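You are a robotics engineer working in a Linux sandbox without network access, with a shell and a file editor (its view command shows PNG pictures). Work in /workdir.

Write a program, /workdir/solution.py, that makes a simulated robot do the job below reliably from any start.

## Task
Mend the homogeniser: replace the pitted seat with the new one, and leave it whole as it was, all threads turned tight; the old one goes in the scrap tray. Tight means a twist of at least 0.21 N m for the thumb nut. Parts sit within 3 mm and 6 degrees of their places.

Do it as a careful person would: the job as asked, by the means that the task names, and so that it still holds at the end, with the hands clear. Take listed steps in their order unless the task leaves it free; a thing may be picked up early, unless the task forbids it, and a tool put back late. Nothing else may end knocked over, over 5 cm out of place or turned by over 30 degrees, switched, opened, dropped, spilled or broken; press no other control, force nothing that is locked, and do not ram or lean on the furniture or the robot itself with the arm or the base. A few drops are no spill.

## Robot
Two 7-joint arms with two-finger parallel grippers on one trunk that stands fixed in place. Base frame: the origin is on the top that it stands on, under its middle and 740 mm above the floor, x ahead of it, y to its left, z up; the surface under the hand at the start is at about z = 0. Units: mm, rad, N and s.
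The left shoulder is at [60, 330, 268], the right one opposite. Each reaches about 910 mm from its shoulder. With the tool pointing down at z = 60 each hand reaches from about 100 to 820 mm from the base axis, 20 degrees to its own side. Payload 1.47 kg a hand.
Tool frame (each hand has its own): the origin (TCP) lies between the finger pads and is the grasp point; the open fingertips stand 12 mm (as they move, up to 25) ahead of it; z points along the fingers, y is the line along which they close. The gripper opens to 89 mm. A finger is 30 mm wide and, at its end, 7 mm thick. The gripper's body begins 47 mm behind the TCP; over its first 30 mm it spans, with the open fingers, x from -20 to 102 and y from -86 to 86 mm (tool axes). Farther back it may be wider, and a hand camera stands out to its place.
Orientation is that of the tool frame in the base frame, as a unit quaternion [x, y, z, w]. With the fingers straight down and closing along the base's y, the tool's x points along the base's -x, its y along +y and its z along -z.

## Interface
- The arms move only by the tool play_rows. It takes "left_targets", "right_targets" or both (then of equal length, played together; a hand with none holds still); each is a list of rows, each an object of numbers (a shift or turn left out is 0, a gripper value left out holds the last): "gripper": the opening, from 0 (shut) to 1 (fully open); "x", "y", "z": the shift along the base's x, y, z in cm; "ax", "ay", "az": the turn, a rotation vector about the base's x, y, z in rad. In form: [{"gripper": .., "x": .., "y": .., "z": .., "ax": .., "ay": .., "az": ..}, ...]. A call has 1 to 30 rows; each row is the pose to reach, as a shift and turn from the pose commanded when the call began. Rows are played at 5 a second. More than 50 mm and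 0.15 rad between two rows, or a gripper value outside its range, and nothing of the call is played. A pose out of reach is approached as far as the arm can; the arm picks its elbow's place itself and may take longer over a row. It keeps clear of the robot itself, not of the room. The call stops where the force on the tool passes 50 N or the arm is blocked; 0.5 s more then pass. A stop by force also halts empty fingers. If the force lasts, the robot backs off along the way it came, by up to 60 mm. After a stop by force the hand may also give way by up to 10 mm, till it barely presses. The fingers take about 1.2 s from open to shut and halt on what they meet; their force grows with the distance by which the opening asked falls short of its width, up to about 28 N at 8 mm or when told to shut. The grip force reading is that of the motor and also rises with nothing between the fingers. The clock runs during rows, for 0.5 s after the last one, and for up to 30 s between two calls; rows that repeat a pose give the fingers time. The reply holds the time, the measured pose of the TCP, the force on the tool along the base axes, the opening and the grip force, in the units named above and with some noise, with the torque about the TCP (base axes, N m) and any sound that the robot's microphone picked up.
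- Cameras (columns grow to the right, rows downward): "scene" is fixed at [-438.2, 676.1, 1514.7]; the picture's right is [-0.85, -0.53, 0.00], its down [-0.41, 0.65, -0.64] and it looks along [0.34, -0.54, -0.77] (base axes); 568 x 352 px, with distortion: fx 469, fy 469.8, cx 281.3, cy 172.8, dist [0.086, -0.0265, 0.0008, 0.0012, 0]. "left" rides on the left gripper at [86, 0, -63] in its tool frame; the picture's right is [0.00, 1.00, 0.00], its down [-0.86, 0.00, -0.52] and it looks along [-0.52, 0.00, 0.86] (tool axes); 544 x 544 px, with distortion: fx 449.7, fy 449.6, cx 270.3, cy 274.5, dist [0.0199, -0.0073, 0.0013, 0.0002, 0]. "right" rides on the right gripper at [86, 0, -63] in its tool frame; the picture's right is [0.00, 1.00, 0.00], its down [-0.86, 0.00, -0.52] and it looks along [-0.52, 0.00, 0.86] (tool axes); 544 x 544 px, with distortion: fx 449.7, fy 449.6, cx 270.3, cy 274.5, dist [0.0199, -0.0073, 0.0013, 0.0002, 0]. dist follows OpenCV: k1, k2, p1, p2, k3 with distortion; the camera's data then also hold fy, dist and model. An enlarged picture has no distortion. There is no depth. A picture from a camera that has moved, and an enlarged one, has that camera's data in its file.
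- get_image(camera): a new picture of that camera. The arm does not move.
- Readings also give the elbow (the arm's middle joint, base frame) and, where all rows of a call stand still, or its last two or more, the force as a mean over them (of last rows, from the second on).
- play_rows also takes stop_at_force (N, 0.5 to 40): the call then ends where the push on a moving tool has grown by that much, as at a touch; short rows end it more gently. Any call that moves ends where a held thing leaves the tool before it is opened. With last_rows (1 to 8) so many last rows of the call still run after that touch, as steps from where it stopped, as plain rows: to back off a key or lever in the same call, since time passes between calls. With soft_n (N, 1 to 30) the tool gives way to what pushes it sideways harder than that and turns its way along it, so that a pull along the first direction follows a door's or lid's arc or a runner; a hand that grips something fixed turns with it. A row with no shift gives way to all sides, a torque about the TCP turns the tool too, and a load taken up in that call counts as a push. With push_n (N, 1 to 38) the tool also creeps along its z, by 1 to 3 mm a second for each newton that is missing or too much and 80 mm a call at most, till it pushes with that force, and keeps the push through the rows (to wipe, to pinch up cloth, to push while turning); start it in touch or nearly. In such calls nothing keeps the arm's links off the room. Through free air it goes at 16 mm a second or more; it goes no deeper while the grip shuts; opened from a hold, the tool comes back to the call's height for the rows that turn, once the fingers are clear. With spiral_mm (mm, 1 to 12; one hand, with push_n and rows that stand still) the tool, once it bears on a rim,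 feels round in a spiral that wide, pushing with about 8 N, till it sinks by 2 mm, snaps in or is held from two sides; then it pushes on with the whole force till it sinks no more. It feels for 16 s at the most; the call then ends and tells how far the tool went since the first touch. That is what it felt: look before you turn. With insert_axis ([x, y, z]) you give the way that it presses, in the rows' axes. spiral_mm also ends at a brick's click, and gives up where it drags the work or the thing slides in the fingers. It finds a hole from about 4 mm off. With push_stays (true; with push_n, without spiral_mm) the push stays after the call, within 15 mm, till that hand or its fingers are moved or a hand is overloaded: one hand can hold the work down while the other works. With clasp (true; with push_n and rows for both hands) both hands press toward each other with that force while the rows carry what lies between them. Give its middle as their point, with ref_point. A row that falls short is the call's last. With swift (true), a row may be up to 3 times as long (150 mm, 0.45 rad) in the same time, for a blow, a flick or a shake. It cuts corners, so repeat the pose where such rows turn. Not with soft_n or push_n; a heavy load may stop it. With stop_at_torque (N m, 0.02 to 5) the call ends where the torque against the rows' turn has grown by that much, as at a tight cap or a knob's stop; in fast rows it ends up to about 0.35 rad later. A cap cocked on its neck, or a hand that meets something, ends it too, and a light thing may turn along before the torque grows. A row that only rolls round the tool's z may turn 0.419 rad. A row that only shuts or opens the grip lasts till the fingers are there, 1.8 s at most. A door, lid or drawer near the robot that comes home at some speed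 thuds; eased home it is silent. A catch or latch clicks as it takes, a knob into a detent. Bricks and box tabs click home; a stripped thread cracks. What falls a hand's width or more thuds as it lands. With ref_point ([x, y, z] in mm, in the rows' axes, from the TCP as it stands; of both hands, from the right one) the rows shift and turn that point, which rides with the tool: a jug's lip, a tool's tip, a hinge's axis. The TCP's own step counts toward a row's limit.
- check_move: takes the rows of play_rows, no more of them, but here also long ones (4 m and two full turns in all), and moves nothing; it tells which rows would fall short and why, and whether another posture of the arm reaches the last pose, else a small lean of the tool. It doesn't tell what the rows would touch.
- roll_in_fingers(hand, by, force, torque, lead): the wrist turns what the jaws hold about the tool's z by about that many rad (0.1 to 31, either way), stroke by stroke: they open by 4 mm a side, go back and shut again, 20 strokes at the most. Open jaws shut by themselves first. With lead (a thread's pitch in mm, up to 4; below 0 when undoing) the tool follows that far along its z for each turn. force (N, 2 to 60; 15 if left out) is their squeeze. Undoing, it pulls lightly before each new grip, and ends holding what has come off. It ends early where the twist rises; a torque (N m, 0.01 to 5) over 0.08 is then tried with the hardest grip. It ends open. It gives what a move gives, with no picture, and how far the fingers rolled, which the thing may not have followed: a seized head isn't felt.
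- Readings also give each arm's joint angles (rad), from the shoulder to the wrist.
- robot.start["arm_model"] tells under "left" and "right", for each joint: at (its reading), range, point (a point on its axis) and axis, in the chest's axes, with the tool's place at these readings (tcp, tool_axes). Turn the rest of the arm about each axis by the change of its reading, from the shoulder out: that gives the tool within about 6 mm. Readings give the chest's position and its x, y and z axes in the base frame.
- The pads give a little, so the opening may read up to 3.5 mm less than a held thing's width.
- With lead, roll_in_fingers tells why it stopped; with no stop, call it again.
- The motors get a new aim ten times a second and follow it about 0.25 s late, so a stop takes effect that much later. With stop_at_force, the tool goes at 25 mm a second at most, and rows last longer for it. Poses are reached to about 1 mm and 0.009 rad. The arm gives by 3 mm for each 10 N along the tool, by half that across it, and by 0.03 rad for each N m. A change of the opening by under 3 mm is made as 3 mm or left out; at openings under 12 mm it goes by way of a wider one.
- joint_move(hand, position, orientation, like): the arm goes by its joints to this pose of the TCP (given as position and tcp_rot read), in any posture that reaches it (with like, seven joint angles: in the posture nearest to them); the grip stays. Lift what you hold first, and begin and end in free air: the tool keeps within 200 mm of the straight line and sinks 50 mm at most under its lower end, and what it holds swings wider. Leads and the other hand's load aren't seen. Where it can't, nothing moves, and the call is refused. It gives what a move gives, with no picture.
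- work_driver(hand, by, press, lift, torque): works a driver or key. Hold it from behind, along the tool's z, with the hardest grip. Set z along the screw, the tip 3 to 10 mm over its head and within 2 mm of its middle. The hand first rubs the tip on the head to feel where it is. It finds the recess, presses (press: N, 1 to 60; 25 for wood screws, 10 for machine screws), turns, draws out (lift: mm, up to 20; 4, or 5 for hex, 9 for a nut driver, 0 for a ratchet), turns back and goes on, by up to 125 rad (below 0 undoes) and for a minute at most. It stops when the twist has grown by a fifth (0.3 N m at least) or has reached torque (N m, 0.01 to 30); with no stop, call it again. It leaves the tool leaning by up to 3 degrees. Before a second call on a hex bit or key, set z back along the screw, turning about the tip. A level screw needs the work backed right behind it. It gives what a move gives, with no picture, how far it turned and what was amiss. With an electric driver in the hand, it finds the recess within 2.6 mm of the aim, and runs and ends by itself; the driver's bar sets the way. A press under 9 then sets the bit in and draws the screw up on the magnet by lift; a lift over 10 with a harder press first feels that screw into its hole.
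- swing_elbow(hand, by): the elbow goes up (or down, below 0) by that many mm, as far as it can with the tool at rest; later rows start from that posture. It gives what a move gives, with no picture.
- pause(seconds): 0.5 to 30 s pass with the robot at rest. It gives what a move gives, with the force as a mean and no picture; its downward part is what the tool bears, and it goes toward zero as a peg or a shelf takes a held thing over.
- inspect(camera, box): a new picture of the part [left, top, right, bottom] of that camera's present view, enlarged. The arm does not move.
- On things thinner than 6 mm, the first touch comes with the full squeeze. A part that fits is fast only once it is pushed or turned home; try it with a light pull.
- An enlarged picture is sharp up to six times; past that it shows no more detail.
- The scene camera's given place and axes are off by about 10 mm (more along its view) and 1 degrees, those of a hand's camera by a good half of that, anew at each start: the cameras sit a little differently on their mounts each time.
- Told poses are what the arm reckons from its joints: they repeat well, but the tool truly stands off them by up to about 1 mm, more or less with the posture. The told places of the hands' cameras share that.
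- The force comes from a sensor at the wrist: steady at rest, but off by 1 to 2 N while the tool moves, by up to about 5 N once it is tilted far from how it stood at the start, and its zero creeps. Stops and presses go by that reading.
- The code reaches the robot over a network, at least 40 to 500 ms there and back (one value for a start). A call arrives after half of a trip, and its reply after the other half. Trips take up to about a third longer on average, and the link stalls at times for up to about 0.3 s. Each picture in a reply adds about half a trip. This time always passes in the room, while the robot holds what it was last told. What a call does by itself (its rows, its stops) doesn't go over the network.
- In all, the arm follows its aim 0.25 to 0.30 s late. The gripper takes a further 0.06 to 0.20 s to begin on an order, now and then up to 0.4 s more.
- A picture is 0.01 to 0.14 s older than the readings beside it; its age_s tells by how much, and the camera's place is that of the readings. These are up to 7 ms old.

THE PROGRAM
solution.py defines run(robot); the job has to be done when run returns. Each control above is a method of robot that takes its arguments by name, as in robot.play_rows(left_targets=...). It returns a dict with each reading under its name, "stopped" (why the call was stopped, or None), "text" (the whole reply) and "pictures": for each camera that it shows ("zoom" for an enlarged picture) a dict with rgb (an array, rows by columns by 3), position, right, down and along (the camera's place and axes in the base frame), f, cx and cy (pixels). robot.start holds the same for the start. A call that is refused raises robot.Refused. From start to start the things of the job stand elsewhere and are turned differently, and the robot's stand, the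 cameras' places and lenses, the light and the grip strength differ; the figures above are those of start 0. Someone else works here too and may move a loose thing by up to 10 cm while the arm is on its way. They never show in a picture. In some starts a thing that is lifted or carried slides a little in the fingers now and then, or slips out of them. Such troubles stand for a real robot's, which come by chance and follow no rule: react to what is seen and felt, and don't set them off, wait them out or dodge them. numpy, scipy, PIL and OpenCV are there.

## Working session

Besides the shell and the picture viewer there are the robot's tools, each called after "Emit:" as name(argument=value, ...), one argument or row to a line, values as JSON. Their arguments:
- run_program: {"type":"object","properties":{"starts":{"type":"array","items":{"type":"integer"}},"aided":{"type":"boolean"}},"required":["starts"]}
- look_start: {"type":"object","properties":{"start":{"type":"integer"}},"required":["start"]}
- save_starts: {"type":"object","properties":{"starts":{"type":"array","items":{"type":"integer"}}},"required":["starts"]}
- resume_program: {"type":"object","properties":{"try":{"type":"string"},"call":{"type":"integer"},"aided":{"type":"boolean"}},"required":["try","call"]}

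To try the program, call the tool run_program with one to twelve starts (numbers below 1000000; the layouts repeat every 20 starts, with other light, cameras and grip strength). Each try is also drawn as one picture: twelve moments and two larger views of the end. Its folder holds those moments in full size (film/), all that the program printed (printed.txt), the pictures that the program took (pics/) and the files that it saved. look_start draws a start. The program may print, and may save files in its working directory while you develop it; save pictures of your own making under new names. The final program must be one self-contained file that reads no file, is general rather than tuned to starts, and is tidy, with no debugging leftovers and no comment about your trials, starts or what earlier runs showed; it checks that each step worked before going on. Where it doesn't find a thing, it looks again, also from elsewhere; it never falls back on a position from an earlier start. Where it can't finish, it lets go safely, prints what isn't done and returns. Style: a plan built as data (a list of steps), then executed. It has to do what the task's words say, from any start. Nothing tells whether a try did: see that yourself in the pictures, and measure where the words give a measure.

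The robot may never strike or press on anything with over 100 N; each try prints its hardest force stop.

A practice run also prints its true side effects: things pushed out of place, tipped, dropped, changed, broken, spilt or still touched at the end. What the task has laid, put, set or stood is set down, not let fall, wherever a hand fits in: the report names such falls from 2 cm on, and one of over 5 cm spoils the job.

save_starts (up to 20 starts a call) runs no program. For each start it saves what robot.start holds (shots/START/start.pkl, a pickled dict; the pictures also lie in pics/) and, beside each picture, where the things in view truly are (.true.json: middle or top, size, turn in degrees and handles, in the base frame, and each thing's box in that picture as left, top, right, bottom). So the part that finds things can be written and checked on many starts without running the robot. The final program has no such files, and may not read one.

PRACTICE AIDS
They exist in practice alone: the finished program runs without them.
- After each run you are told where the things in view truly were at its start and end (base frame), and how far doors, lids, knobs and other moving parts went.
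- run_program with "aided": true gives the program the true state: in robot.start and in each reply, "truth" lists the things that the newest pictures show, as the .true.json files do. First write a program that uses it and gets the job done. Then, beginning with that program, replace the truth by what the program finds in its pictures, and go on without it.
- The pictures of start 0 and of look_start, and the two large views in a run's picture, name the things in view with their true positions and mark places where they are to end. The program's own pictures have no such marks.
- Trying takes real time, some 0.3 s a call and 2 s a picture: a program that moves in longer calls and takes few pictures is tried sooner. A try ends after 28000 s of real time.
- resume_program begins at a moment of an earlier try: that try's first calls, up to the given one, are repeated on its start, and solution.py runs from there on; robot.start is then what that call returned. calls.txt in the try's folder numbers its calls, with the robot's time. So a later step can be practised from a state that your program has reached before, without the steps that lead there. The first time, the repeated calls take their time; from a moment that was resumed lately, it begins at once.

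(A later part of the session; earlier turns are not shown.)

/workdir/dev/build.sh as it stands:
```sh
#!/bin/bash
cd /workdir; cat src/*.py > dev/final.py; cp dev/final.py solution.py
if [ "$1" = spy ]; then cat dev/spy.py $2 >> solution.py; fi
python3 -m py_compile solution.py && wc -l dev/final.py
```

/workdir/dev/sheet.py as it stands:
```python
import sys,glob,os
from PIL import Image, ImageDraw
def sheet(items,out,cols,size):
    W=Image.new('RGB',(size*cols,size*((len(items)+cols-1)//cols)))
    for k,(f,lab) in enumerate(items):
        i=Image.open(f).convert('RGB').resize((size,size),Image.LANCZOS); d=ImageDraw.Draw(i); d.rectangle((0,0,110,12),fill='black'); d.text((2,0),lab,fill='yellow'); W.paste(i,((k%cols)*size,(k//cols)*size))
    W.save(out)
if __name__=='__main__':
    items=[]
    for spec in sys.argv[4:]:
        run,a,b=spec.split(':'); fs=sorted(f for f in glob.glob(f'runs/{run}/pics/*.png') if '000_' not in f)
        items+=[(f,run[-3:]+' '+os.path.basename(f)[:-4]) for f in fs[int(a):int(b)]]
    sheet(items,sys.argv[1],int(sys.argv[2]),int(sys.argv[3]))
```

View /tmp/a.png

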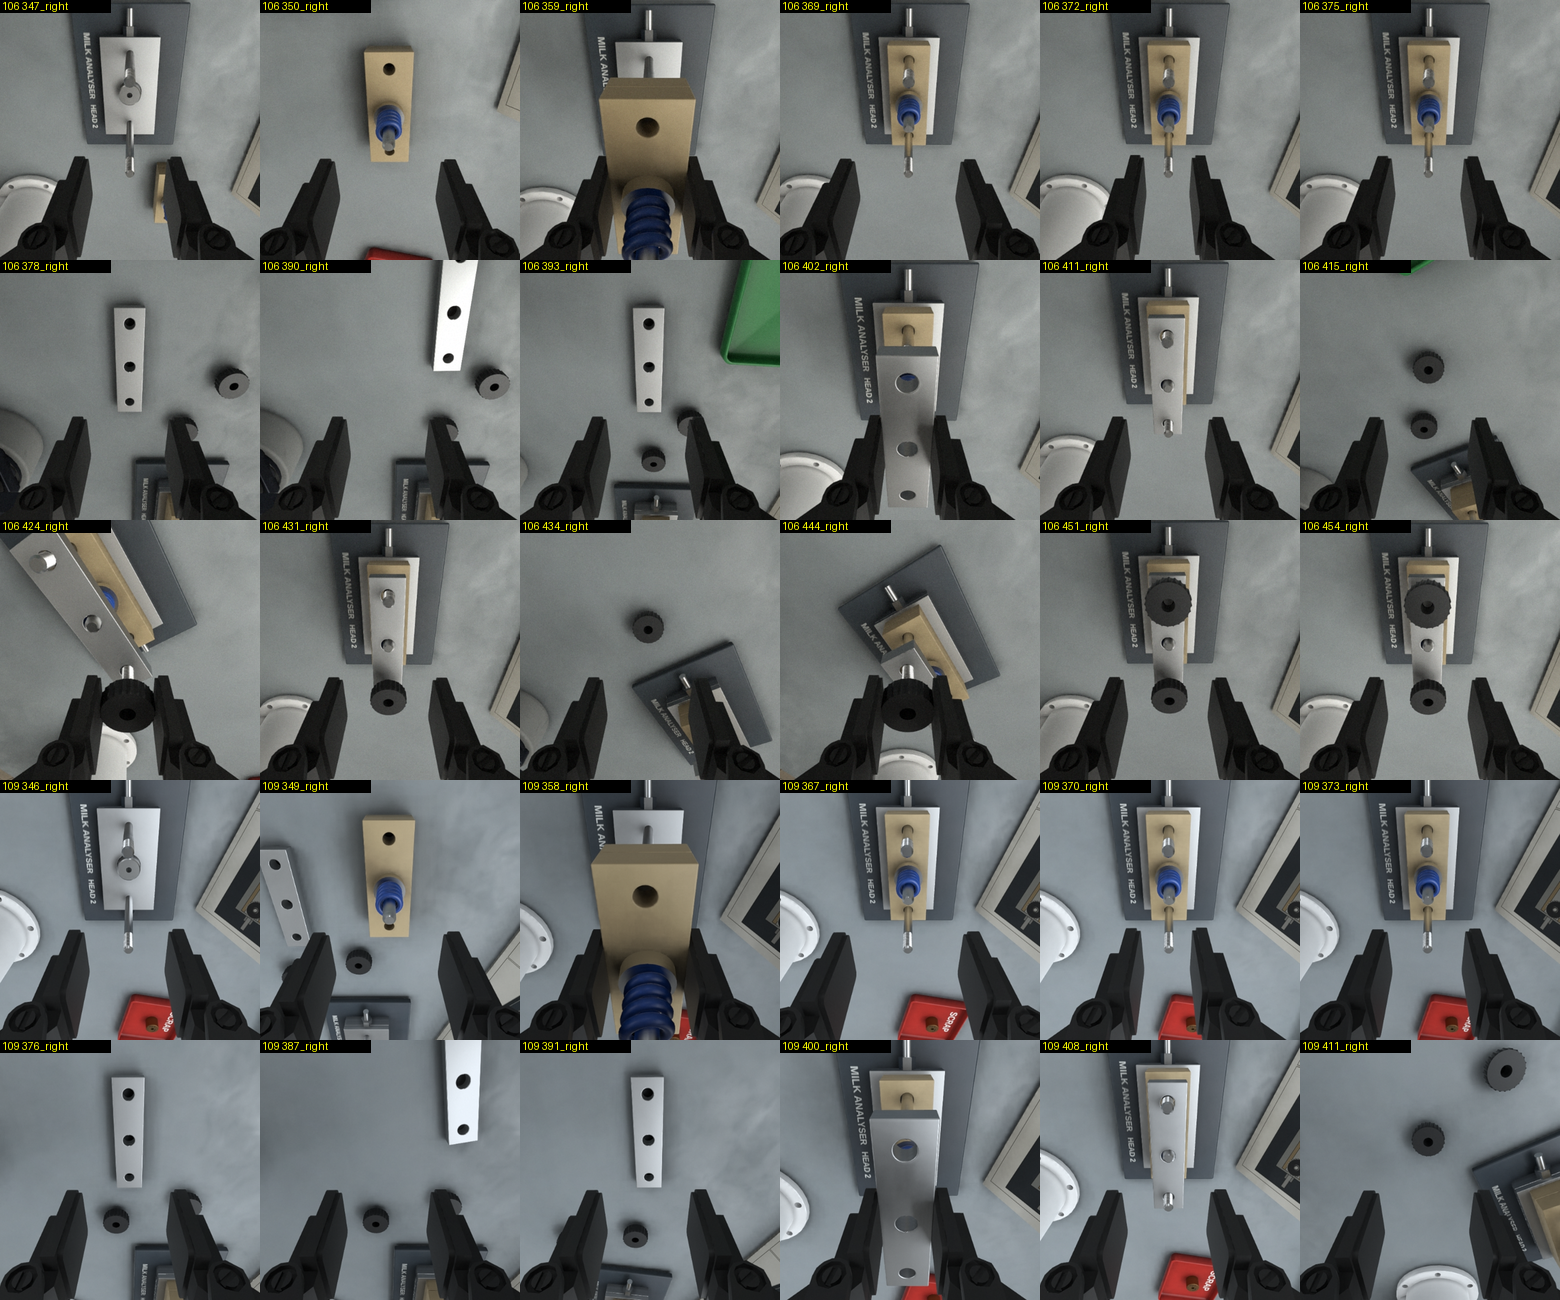

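View /tmp/b.png

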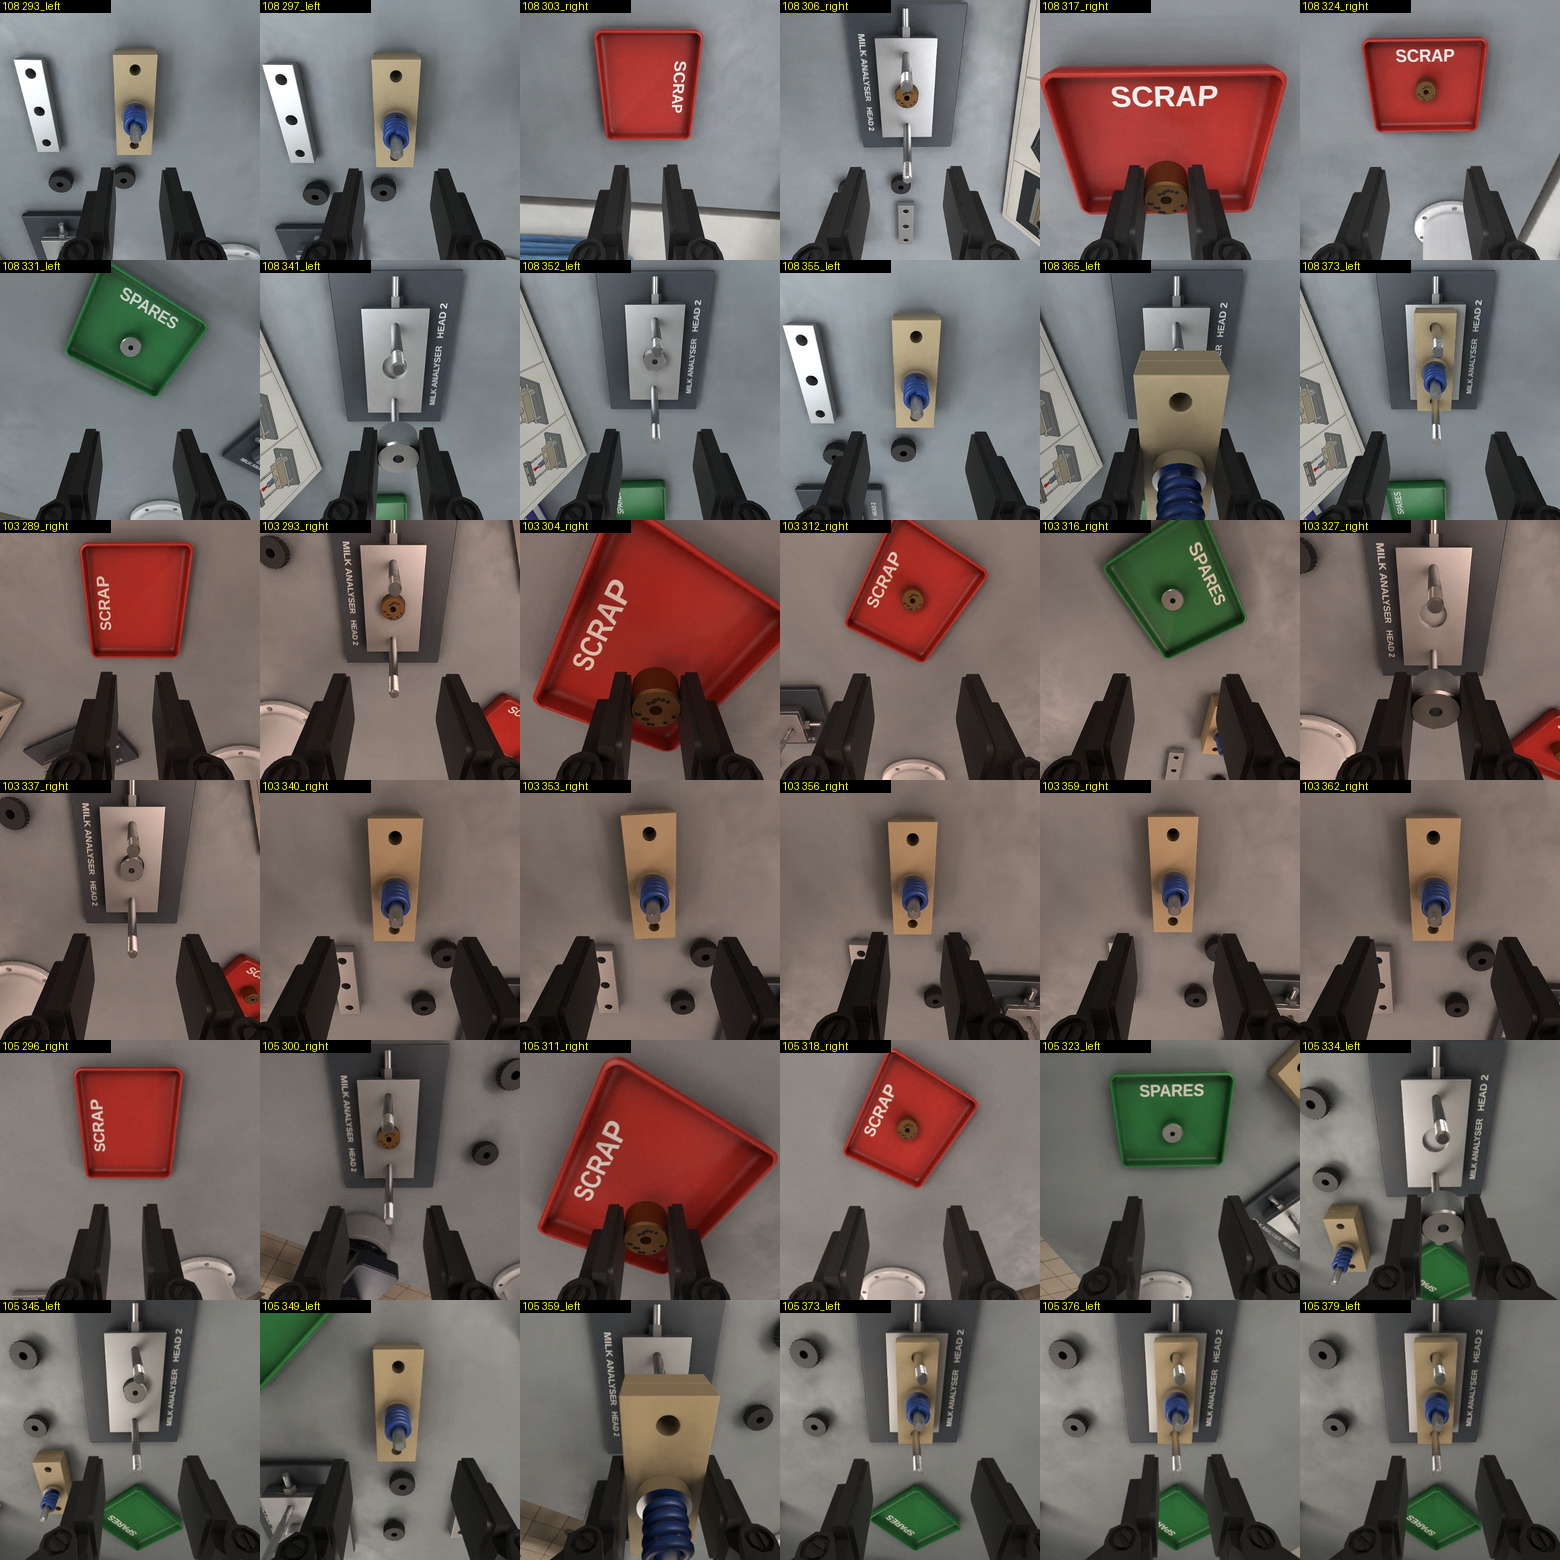

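Emit:
run_program(
  starts=[110,111,112,113,114,115,116,117,118,119],
)

```text
start 110: the program ran to its end; ended at 1335 s after 603 calls; force stops 0; side effects: none; picture: runs/051_start110/film.png
truly, at the start (base frame, mm): homogeniser block middle [233.0, -235.0, 61.0], turned -96.0 degrees; new seat middle [298.0, 318.0, 13.0], turned -90.0 degrees; valve guide middle [233.0, -236.0, 44.0], turned -96.0 degrees; valve plunger middle [233.0, -235.0, 77.0], turned -96.0 degrees; yoke middle [234.0, -235.0, 100.0], turned -96.0 degrees; thumb nut middle [237.0, -196.0, 114.0], turned -96.0 degrees; thumb nut middle [229.0, -275.0, 114.0], turned -96.0 degrees; scrap top [314.0, -484.0, 4.0], turned -108.0 degrees; leaflet middle [475.0, -123.0, 133.0], turned -99.0 degrees; scrap tray middle [314.0, -484.0, 9.0], turned -108.0 degrees; wipes pack middle [585.0, -570.0, 38.0], turned -90.0 degrees
truly, at the end (base frame, mm): homogeniser block middle [233.0, -236.0, 61.0], turned -96.0 degrees; new seat middle [298.0, 318.0, 13.0], turned -90.0 degrees; valve guide middle [140.0, 79.0, 14.0], turned -95.0 degrees; valve plunger middle [140.0, 79.0, 43.0], turned -96.0 degrees; valve spring middle [140.0, 78.0, 48.0], turned -96.0 degrees; yoke middle [240.0, 101.0, 6.0], turned -96.0 degrees; thumb nut middle [219.0, 0.0, 9.0], turned 73.0 degrees; thumb nut middle [219.0, -78.0, 9.0], turned -82.0 degrees; pitted seat middle [330.0, -221.0, 9.0], turned -99.0 degrees; scrap top [314.0, -484.0, 4.0], turned -108.0 degrees; scrap tray middle [314.0, -484.0, 9.0], turned -108.0 degrees; wipes pack middle [585.0, -570.0, 38.0], turned -90.0 degrees
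unscrew first nut: the first nut slipped out of the fingers
scrap pitted seat: the right hand could not go on (out of reach)
scrap pitted seat: the right hand could not go on (out of reach)
scrap pitted seat: the right hand could not go on (out of reach)
scrap pitted seat: the fingers missed the pitted seat
scrap pitted seat: the pitted seat slipped out of the fingers
scrap pitted seat: the pitted seat is nowhere to be seen
scrap pitted seat: the pitted seat is nowhere to be seen
scrap pitted seat: the pitted seat is nowhere to be seen
Not done: scrap pitted seat; fit new seat; fit guide; fit plunger; fit spring; fit yoke; fit second nut; fit first nut; run_down first nut; run_down second nut; tighten second nut first nut; inspect yoke first nut second nut

start 111: the program ran to its end; ended at 1183 s after 606 calls; force stops 0; side effects: none; picture: runs/051_start111/film.png
truly, at the start (base frame, mm): homogeniser block middle [193.0, 137.0, 61.0], turned -127.0 degrees; new seat middle [366.0, 316.0, 13.0], turned -83.0 degrees; valve guide middle [193.0, 137.0, 44.0], turned -127.0 degrees; valve plunger middle [193.0, 137.0, 77.0], turned -127.0 degrees; valve spring middle [193.0, 137.0, 82.0], turned -127.0 degrees; yoke middle [194.0, 137.0, 100.0], turned -127.0 degrees; thumb nut middle [217.0, 169.0, 114.0], turned -127.0 degrees; thumb nut middle [169.0, 105.0, 114.0], turned -127.0 degrees; scrap top [387.0, -439.0, 4.0], turned -91.0 degrees; leaflet middle [591.0, -160.0, 133.0], turned -84.0 degrees; spares tray middle [374.0, 317.0, 9.0], turned -83.0 degrees
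truly, at the end (base frame, mm): homogeniser block middle [193.0, 137.0, 61.0], turned -127.0 degrees; valve guide middle [194.0, 138.0, 44.0], turned -127.0 degrees; valve plunger middle [194.0, 137.0, 77.0], turned -127.0 degrees; yoke middle [193.0, 137.0, 100.0], turned -127.0 degrees; thumb nut middle [217.0, 169.0, 114.0], turned -110.0 degrees; thumb nut middle [169.0, 105.0, 114.0], turned 122.0 degrees; pitted seat middle [387.0, -440.0, 13.0], turned 149.0 degrees; scrap top [387.0, -439.0, 4.0], turned -91.0 degrees; scrap tray middle [387.0, -439.0, 9.0], turned -91.0 degrees
The homogeniser is mended.

start 112: the program ran to its end; ended at 1002 s after 559 calls; force stops 0; side effects: none; picture: runs/051_start112/film.png
truly, at the start (base frame, mm): homogeniser block middle [166.0, 18.0, 61.0], turned -135.0 degrees; valve guide middle [166.0, 18.0, 44.0], turned -135.0 degrees; valve plunger middle [166.0, 18.0, 77.0], turned -135.0 degrees; valve spring middle [166.0, 18.0, 82.0], turned -135.0 degrees; yoke middle [166.0, 18.0, 100.0], turned -135.0 degrees; thumb nut middle [194.0, 46.0, 114.0], turned -135.0 degrees; thumb nut middle [137.0, -11.0, 114.0], turned -135.0 degrees; leaflet middle [455.0, -293.0, 133.0], turned -99.0 degrees; scrap tray middle [293.0, -630.0, 9.0], turned -69.0 degrees; wipes pack middle [585.0, -670.0, 38.0], turned -90.0 degrees; glove pack middle [585.0, 270.0, 38.0], turned -90.0 degrees
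truly, at the end (base frame, mm): homogeniser block middle [166.0, 18.0, 61.0], turned -135.0 degrees; new seat middle [165.0, 18.0, 33.0], turned 166.0 degrees; valve guide middle [166.0, 17.0, 44.0], turned -135.0 degrees; valve plunger middle [166.0, 18.0, 77.0], turned -135.0 degrees; valve spring middle [166.0, 18.0, 82.0], turned -135.0 degrees; yoke middle [166.0, 17.0, 100.0], turned -135.0 degrees; thumb nut middle [194.0, 46.0, 114.0], turned 25.0 degrees; thumb nut middle [137.0, -11.0, 114.0], turned -29.0 degrees; pitted seat middle [295.0, -633.0, 13.0], turned 141.0 degrees; scrap top [293.0, -630.0, 4.0], turned -69.0 degrees; scrap tray middle [293.0, -630.0, 9.0], turned -69.0 degrees; wipes pack middle [585.0, -670.0, 38.0], turned -90.0 degrees
The homogeniser is mended.

start 113: the program ran to its end; ended at 1181 s after 584 calls; force stops 0; side effects: none; picture: runs/051_start113/film.png
truly, at the start (base frame, mm): homogeniser block middle [167.0, 138.0, 61.0], turned -136.0 degrees; new seat middle [373.0, 344.0, 13.0], turned -84.0 degrees; valve guide middle [167.0, 138.0, 44.0], turned -136.0 degrees; valve plunger middle [167.0, 138.0, 77.0], turned -136.0 degrees; yoke middle [167.0, 138.0, 100.0], turned -136.0 degrees; thumb nut middle [196.0, 166.0, 114.0], turned -136.0 degrees; thumb nut middle [138.0, 110.0, 114.0], turned -136.0 degrees; scrap top [314.0, -440.0, 4.0], turned -104.0 degrees; leaflet middle [552.0, -124.0, 133.0], turned -81.0 degrees; spares tray middle [381.0, 345.0, 9.0], turned -84.0 degrees
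truly, at the end (base frame, mm): homogeniser block middle [167.0, 138.0, 61.0], turned -136.0 degrees; valve guide middle [167.0, 137.0, 44.0], turned -136.0 degrees; valve plunger middle [167.0, 137.0, 77.0], turned -137.0 degrees; yoke middle [167.0, 138.0, 100.0], turned -136.0 degrees; thumb nut middle [196.0, 166.0, 114.0], turned -6.0 degrees; thumb nut middle [138.0, 111.0, 114.0], turned -26.0 degrees; pitted seat middle [315.0, -441.0, 13.0], turned 166.0 degrees; scrap top [314.0, -440.0, 4.0], turned -104.0 degrees; scrap tray middle [314.0, -440.0, 9.0], turned -104.0 degrees
The homogeniser is mended.

start 114: the program ran to its end; ended at 1092 s after 572 calls; force stops 0; side effects: none; picture: runs/051_start114/film.png
truly, at the start (base frame, mm): homogeniser block middle [361.0, 216.0, 61.0], turned -65.0 degrees; new seat middle [333.0, 449.0, 13.0], turned -86.0 degrees; valve guide middle [361.0, 216.0, 44.0], turned -65.0 degrees; valve plunger middle [361.0, 216.0, 77.0], turned -65.0 degrees; valve spring middle [361.0, 216.0, 82.0], turned -65.0 degrees; yoke middle [361.0, 216.0, 100.0], turned -65.0 degrees; thumb nut middle [344.0, 252.0, 114.0], turned -65.0 degrees; thumb nut middle [378.0, 179.0, 114.0], turned -65.0 degrees; scrap top [312.0, -304.0, 4.0], turned -81.0 degrees; leaflet middle [581.0, -11.0, 133.0], turned -94.0 degrees; spares tray middle [341.0, 450.0, 9.0], turned -86.0 degrees
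truly, at the end (base frame, mm): homogeniser block middle [361.0, 216.0, 61.0], turned -65.0 degrees; valve guide middle [362.0, 215.0, 44.0], turned -64.0 degrees; valve plunger middle [361.0, 216.0, 77.0], turned -65.0 degrees; yoke middle [361.0, 216.0, 100.0], turned -65.0 degrees; thumb nut middle [344.0, 252.0, 114.0], turned 9.0 degrees; thumb nut middle [378.0, 180.0, 114.0], turned 110.0 degrees; pitted seat middle [314.0, -305.0, 13.0], turned -171.0 degrees; scrap top [313.0, -304.0, 4.0], turned -81.0 degrees; spares tray middle [341.0, 450.0, 9.0], turned -86.0 degrees
fit second nut: the fingers missed the second nut
The homogeniser is mended.

start 115: the program ran to its end; ended at 1375 s after 669 calls; force stops 0; side effects: none; picture: runs/051_start115/film.png
truly, at the start (base frame, mm): homogeniser block middle [160.0, 135.0, 61.0], turned -120.0 degrees; new seat middle [272.0, 615.0, 13.0], turned -90.0 degrees; valve guide middle [160.0, 135.0, 44.0], turned -120.0 degrees; valve plunger middle [160.0, 135.0, 77.0], turned -120.0 degrees; yoke middle [160.0, 135.0, 100.0], turned -120.0 degrees; thumb nut middle [180.0, 170.0, 114.0], turned -120.0 degrees; thumb nut middle [140.0, 100.0, 114.0], turned -120.0 degrees; scrap top [331.0, -265.0, 4.0], turned -93.0 degrees; leaflet middle [497.0, 261.0, 133.0], turned -81.0 degrees; wipes pack middle [585.0, -270.0, 38.0], turned -90.0 degrees; scrap tray middle [331.0, -265.0, 9.0], turned -93.0 degrees; spares tray middle [280.0, 615.0, 9.0], turned -90.0 degrees
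truly, at the end (base frame, mm): homogeniser block middle [160.0, 135.0, 61.0], turned -120.0 degrees; valve guide middle [160.0, 135.0, 44.0], turned -120.0 degrees; valve plunger middle [160.0, 135.0, 77.0], turned -120.0 degrees; yoke middle [159.0, 135.0, 100.0], turned -120.0 degrees; thumb nut middle [180.0, 170.0, 114.0], turned -109.0 degrees; thumb nut middle [140.0, 100.0, 114.0], turned 9.0 degrees; pitted seat middle [333.0, -263.0, 13.0], turned -153.0 degrees; scrap top [331.0, -265.0, 4.0], turned -93.0 degrees; spares tray middle [280.0, 615.0, 9.0], turned -90.0 degrees; folded blue t-shirt middle [99.0, -662.0, 29.0], turned -89.0 degrees; glove pack middle [585.0, 670.0, 38.0], turned -90.0 degrees
The homogeniser is mended.

start 116: the program ran to its end; ended at 1109 s after 551 calls; force stops 0; side effects: none; picture: runs/051_start116/film.png
truly, at the start (base frame, mm): homogeniser block middle [234.0, -141.0, 61.0], turned -119.0 degrees; new seat middle [344.0, 163.0, 13.0], turned -89.0 degrees; valve guide middle [234.0, -141.0, 44.0], turned -119.0 degrees; valve plunger middle [234.0, -141.0, 77.0], turned -119.0 degrees; valve spring middle [234.0, -141.0, 82.0], turned -119.0 degrees; yoke middle [235.0, -141.0, 100.0], turned -119.0 degrees; thumb nut middle [254.0, -106.0, 114.0], turned -119.0 degrees; thumb nut middle [215.0, -176.0, 114.0], turned -119.0 degrees; scrap top [391.0, -604.0, 4.0], turned -67.0 degrees; leaflet middle [529.0, -238.0, 133.0], turned -81.0 degrees; scrap tray middle [391.0, -604.0, 9.0], turned -67.0 degrees; spares tray middle [352.0, 163.0, 9.0], turned -89.0 degrees
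truly, at the end (base frame, mm): homogeniser block middle [234.0, -141.0, 61.0], turned -119.0 degrees; new seat middle [234.0, -141.0, 33.0], turned -179.0 degrees; valve guide middle [235.0, -141.0, 44.0], turned -119.0 degrees; valve plunger middle [235.0, -141.0, 77.0], turned -119.0 degrees; valve spring middle [235.0, -141.0, 82.0], turned -119.0 degrees; yoke middle [234.0, -141.0, 100.0], turned -119.0 degrees; thumb nut middle [254.0, -106.0, 114.0], turned -100.0 degrees; thumb nut middle [215.0, -176.0, 114.0], turned -102.0 degrees; pitted seat middle [392.0, -606.0, 13.0], turned 143.0 degrees; scrap top [391.0, -605.0, 4.0], turned -67.0 degrees; scrap tray middle [391.0, -605.0, 9.0], turned -67.0 degrees
The homogeniser is mended.

start 117: the program ran to its end; ended at 1294 s after 593 calls; force stops 0; side effects: none; picture: runs/051_start117/film.png
truly, at the start (base frame, mm): homogeniser block middle [124.0, -27.0, 61.0], turned -92.0 degrees; valve guide middle [124.0, -27.0, 44.0], turned -92.0 degrees; valve plunger middle [124.0, -27.0, 77.0], turned -92.0 degrees; valve spring middle [124.0, -27.0, 82.0], turned -92.0 degrees; yoke middle [124.0, -27.0, 100.0], turned -92.0 degrees; thumb nut middle [125.0, 13.0, 114.0], turned -92.0 degrees; thumb nut middle [123.0, -67.0, 114.0], turned -92.0 degrees; scrap top [343.0, -158.0, 4.0], turned -113.0 degrees; scrap tray middle [343.0, -158.0, 9.0], turned -113.0 degrees; wipes pack middle [585.0, -270.0, 38.0], turned -90.0 degrees; leaflet middle [537.0, 259.0, 133.0], turned -102.0 degrees
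truly, at the end (base frame, mm): homogeniser block middle [124.0, -27.0, 61.0], turned -91.0 degrees; valve guide middle [123.0, -27.0, 44.0], turned -92.0 degrees; valve plunger middle [124.0, -27.0, 77.0], turned -92.0 degrees; valve spring middle [124.0, -27.0, 82.0], turned -92.0 degrees; yoke middle [124.0, -28.0, 100.0], turned -92.0 degrees; thumb nut middle [125.0, 13.0, 114.0], turned 113.0 degrees; thumb nut middle [123.0, -67.0, 114.0], turned 74.0 degrees; folded blue t-shirt middle [99.0, -662.0, 29.0], turned -89.0 degrees; glove pack middle [585.0, 670.0, 38.0], turned -90.0 degrees
fit new seat: the new seat slipped out of the fingers
The homogeniser is mended.

start 118: the program ran to its end; ended at 1478 s after 683 calls; force stops 0; side effects: none; picture: runs/051_start118/film.png
truly, at the start (base frame, mm): homogeniser block middle [296.0, 233.0, 61.0], turned -102.0 degrees; new seat middle [313.0, 528.0, 13.0], turned -87.0 degrees; valve guide middle [296.0, 233.0, 44.0], turned -102.0 degrees; valve plunger middle [296.0, 233.0, 77.0], turned -102.0 degrees; valve spring middle [296.0, 233.0, 82.0], turned -102.0 degrees; yoke middle [297.0, 233.0, 100.0], turned -102.0 degrees; thumb nut middle [304.0, 272.0, 114.0], turned -102.0 degrees; thumb nut middle [288.0, 193.0, 114.0], turned -102.0 degrees; leaflet middle [540.0, 53.0, 133.0], turned -80.0 degrees; spares tray middle [321.0, 528.0, 9.0], turned -87.0 degrees
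truly, at the end (base frame, mm): homogeniser block middle [296.0, 232.0, 61.0], turned -101.0 degrees; valve guide middle [296.0, 232.0, 44.0], turned -101.0 degrees; valve plunger middle [296.0, 233.0, 77.0], turned -101.0 degrees; yoke middle [295.0, 232.0, 100.0], turned -102.0 degrees; thumb nut middle [304.0, 271.0, 114.0], turned 154.0 degrees; thumb nut middle [288.0, 193.0, 114.0], turned 122.0 degrees; pitted seat middle [324.0, -276.0, 13.0], turned -155.0 degrees; scrap top [323.0, -276.0, 4.0], turned -96.0 degrees; spares tray middle [321.0, 528.0, 9.0], turned -87.0 degrees; glove pack middle [585.0, 570.0, 38.0], turned -90.0 degrees
unscrew first nut: the first nut slipped out of the fingers
unscrew first nut: the first nut slipped out of the fingers
fit yoke: the yoke slipped out of the fingers
The homogeniser is mended.

start 119: the program ran to its end; ended at 1037 s after 573 calls; force stops 0; side effects: none; picture: runs/051_start119/film.png
truly, at the start (base frame, mm): homogeniser block middle [157.0, 72.0, 61.0], turned -126.0 degrees; new seat middle [300.0, 305.0, 13.0], turned -93.0 degrees; valve guide middle [157.0, 72.0, 44.0], turned -126.0 degrees; yoke middle [157.0, 72.0, 100.0], turned -126.0 degrees; thumb nut middle [181.0, 105.0, 114.0], turned -126.0 degrees; thumb nut middle [133.0, 40.0, 114.0], turned -126.0 degrees; scrap top [322.0, -457.0, 4.0], turned -73.0 degrees; glove pack middle [585.0, 370.0, 38.0], turned -90.0 degrees; leaflet middle [545.0, -2.0, 133.0], turned -91.0 degrees; spares tray middle [308.0, 305.0, 9.0], turned -93.0 degrees; scrap tray middle [322.0, -457.0, 9.0], turned -73.0 degrees
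truly, at the end (base frame, mm): homogeniser block middle [157.0, 72.0, 61.0], turned -126.0 degrees; valve guide middle [158.0, 72.0, 44.0], turned -126.0 degrees; valve plunger middle [157.0, 73.0, 77.0], turned -126.0 degrees; yoke middle [157.0, 73.0, 100.0], turned -127.0 degrees; thumb nut middle [181.0, 104.0, 114.0], turned -99.0 degrees; thumb nut middle [133.0, 40.0, 114.0], turned 27.0 degrees; pitted seat middle [325.0, -458.0, 13.0], turned 167.0 degrees; scrap top [322.0, -457.0, 4.0], turned -73.0 degrees; scrap tray middle [322.0, -457.0, 9.0], turned -73.0 degrees; wipes pack middle [585.0, -570.0, 38.0], turned -90.0 degrees
fit new seat: the new seat slipped out of the fingers
The homogeniser is mended.
```

```bash
cd /workdir; ls runs/051_start110/pics/*.png | wc -l; python3 dev/sheet.py /tmp/a.png 7 224 051_start110:26:68; dev/build.sh spy
```

```text
78
1560 dev/final.py
```

View /tmp/a.png

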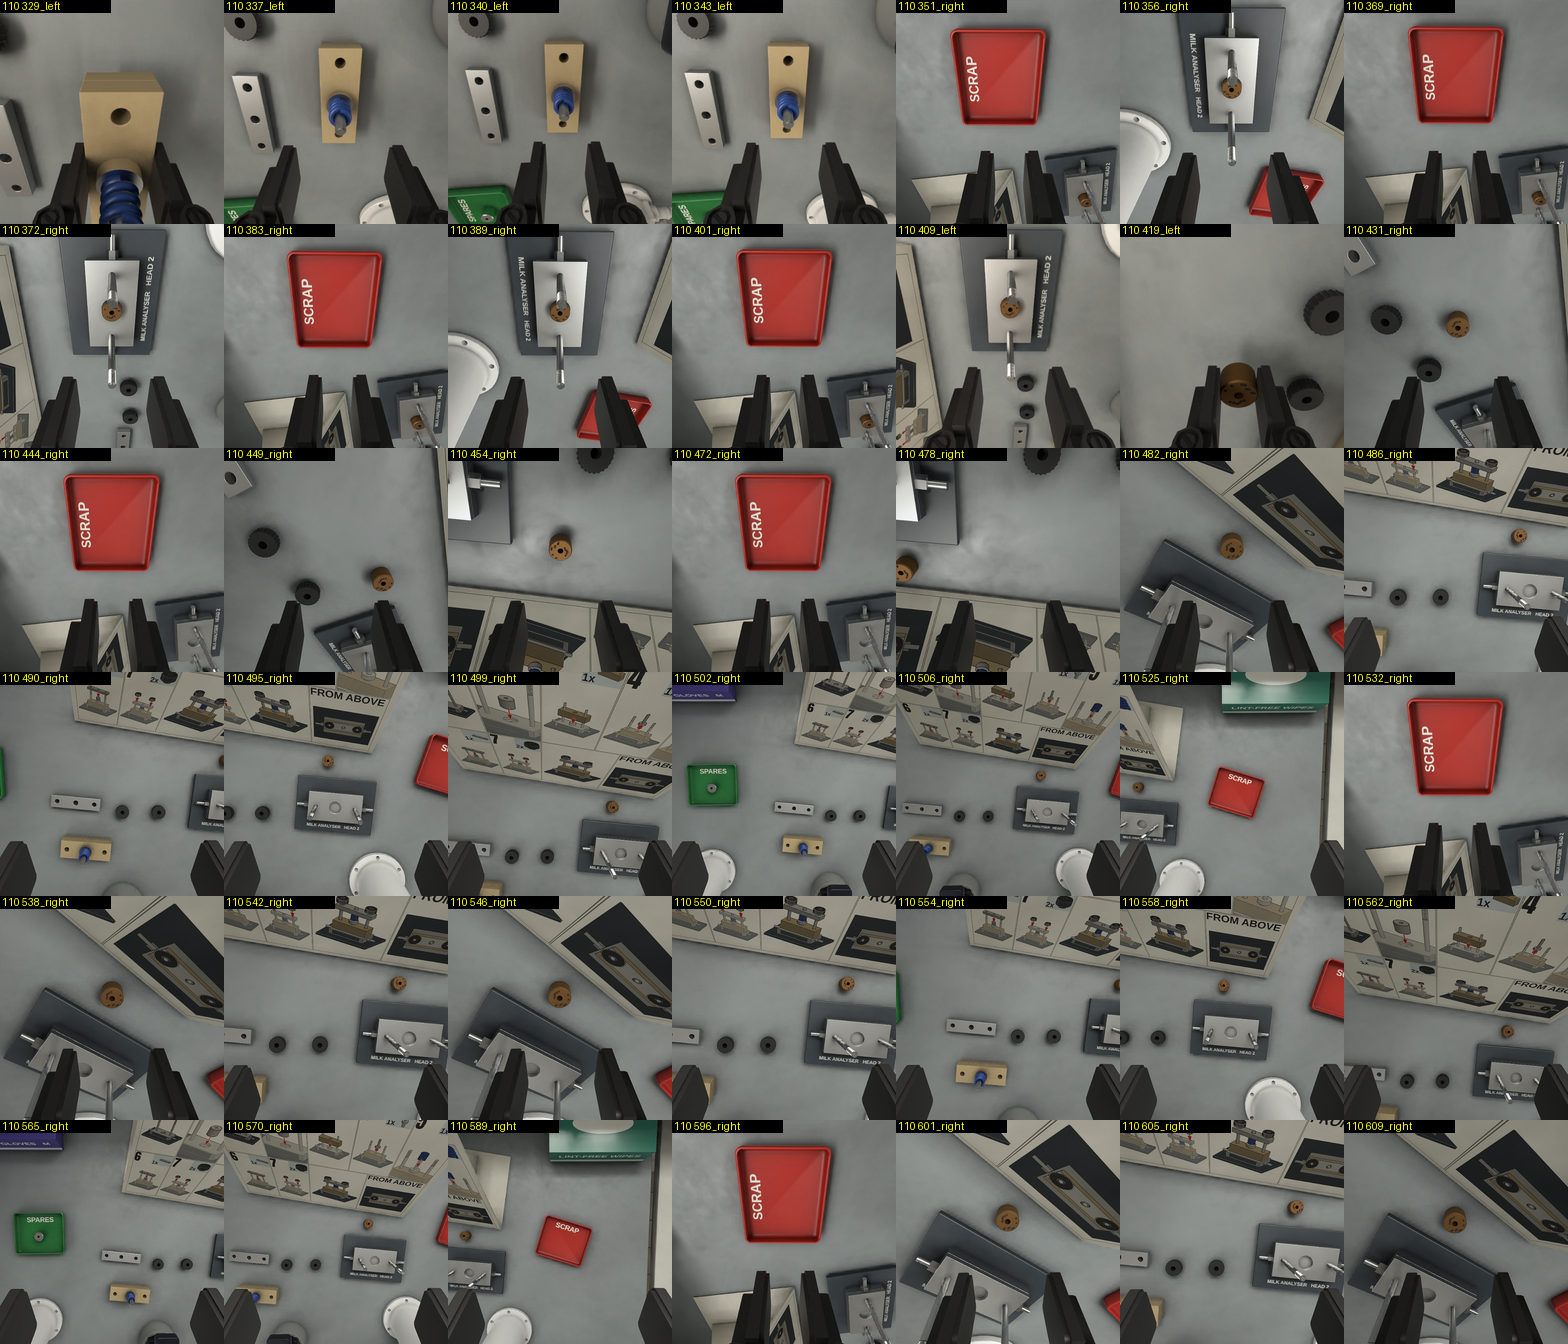

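View /workdir/runs/051_start110/film.png

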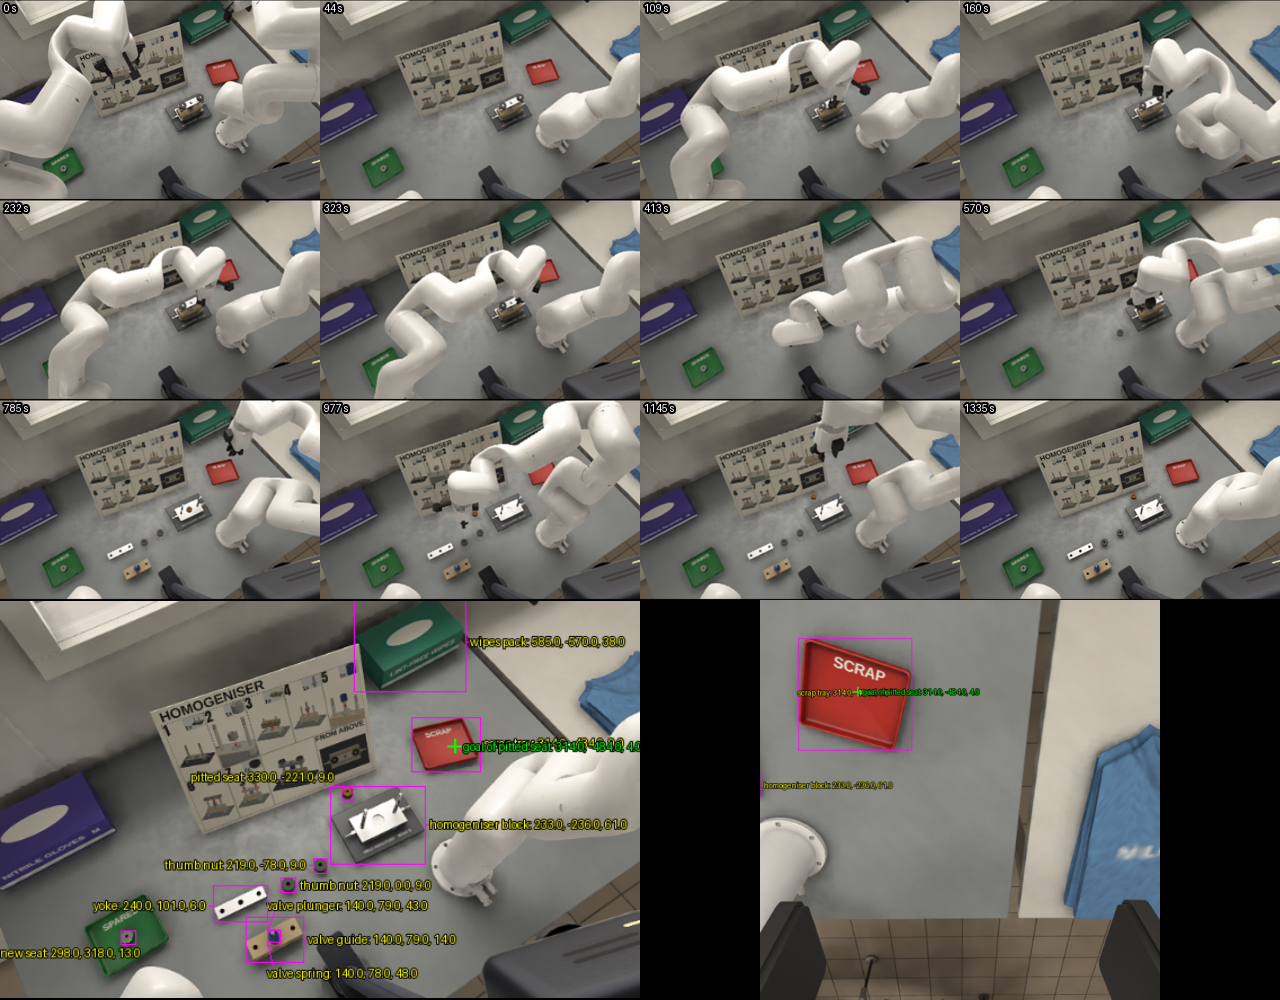

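Emit:
run_program(
  starts=[110],
  aided=true,
)

```text
start 110: the program ran to its end; ended at 2165 s after 668 calls; force stops 0; side effects: none; picture: runs/052_start110/film.png
truly, at the start (base frame, mm): homogeniser block middle [233.0, -235.0, 61.0], turned -96.0 degrees; new seat middle [298.0, 318.0, 13.0], turned -90.0 degrees; valve guide middle [233.0, -236.0, 44.0], turned -96.0 degrees; valve plunger middle [233.0, -235.0, 77.0], turned -96.0 degrees; yoke middle [234.0, -235.0, 100.0], turned -96.0 degrees; thumb nut middle [237.0, -196.0, 114.0], turned -96.0 degrees; thumb nut middle [229.0, -275.0, 114.0], turned -96.0 degrees; scrap top [314.0, -484.0, 4.0], turned -108.0 degrees; leaflet middle [475.0, -123.0, 133.0], turned -99.0 degrees; scrap tray middle [314.0, -484.0, 9.0], turned -108.0 degrees; wipes pack middle [585.0, -570.0, 38.0], turned -90.0 degrees
truly, at the end (base frame, mm): homogeniser block middle [236.0, -237.0, 61.0], turned -95.0 degrees; new seat middle [314.0, -224.0, 12.0], turned -160.0 degrees; valve guide middle [139.0, 59.0, 14.0], turned -95.0 degrees; valve plunger middle [139.0, 59.0, 43.0], turned -95.0 degrees; valve spring middle [139.0, 59.0, 48.0], turned -95.0 degrees; yoke middle [241.0, 99.0, 6.0], turned -95.0 degrees; thumb nut middle [220.0, -81.0, 9.0], turned 153.0 degrees; thumb nut middle [221.0, -1.0, 9.0], turned 59.0 degrees; pitted seat middle [315.0, -485.0, 13.0], turned 178.0 degrees; scrap top [314.0, -484.0, 4.0], turned -108.0 degrees; scrap tray middle [314.0, -484.0, 9.0], turned -108.0 degrees; wipes pack middle [585.0, -570.0, 38.0], turned -90.0 degrees
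672 scrap pitted seat: the pitted seat slipped out of the fingers
817 fit new seat: the new seat slipped out of the fingers
1050 fit new seat: no hand gets a close look at the new seat
1242 fit new seat: the fingers missed the new seat
1273 fit new seat: the fingers missed the new seat
1480 fit new seat: no hand gets a close look at the new seat
1698 fit new seat: no hand gets a close look at the new seat
1925 fit new seat: no hand gets a close look at the new seat
2148 fit new seat: no hand gets a close look at the new seat
2165 Not done: fit new seat; fit guide; fit plunger; fit spring; fit yoke; fit second nut; fit first nut; run_down first nut; run_down second nut; tighten second nut first nut; inspect yoke first nut second nut
```

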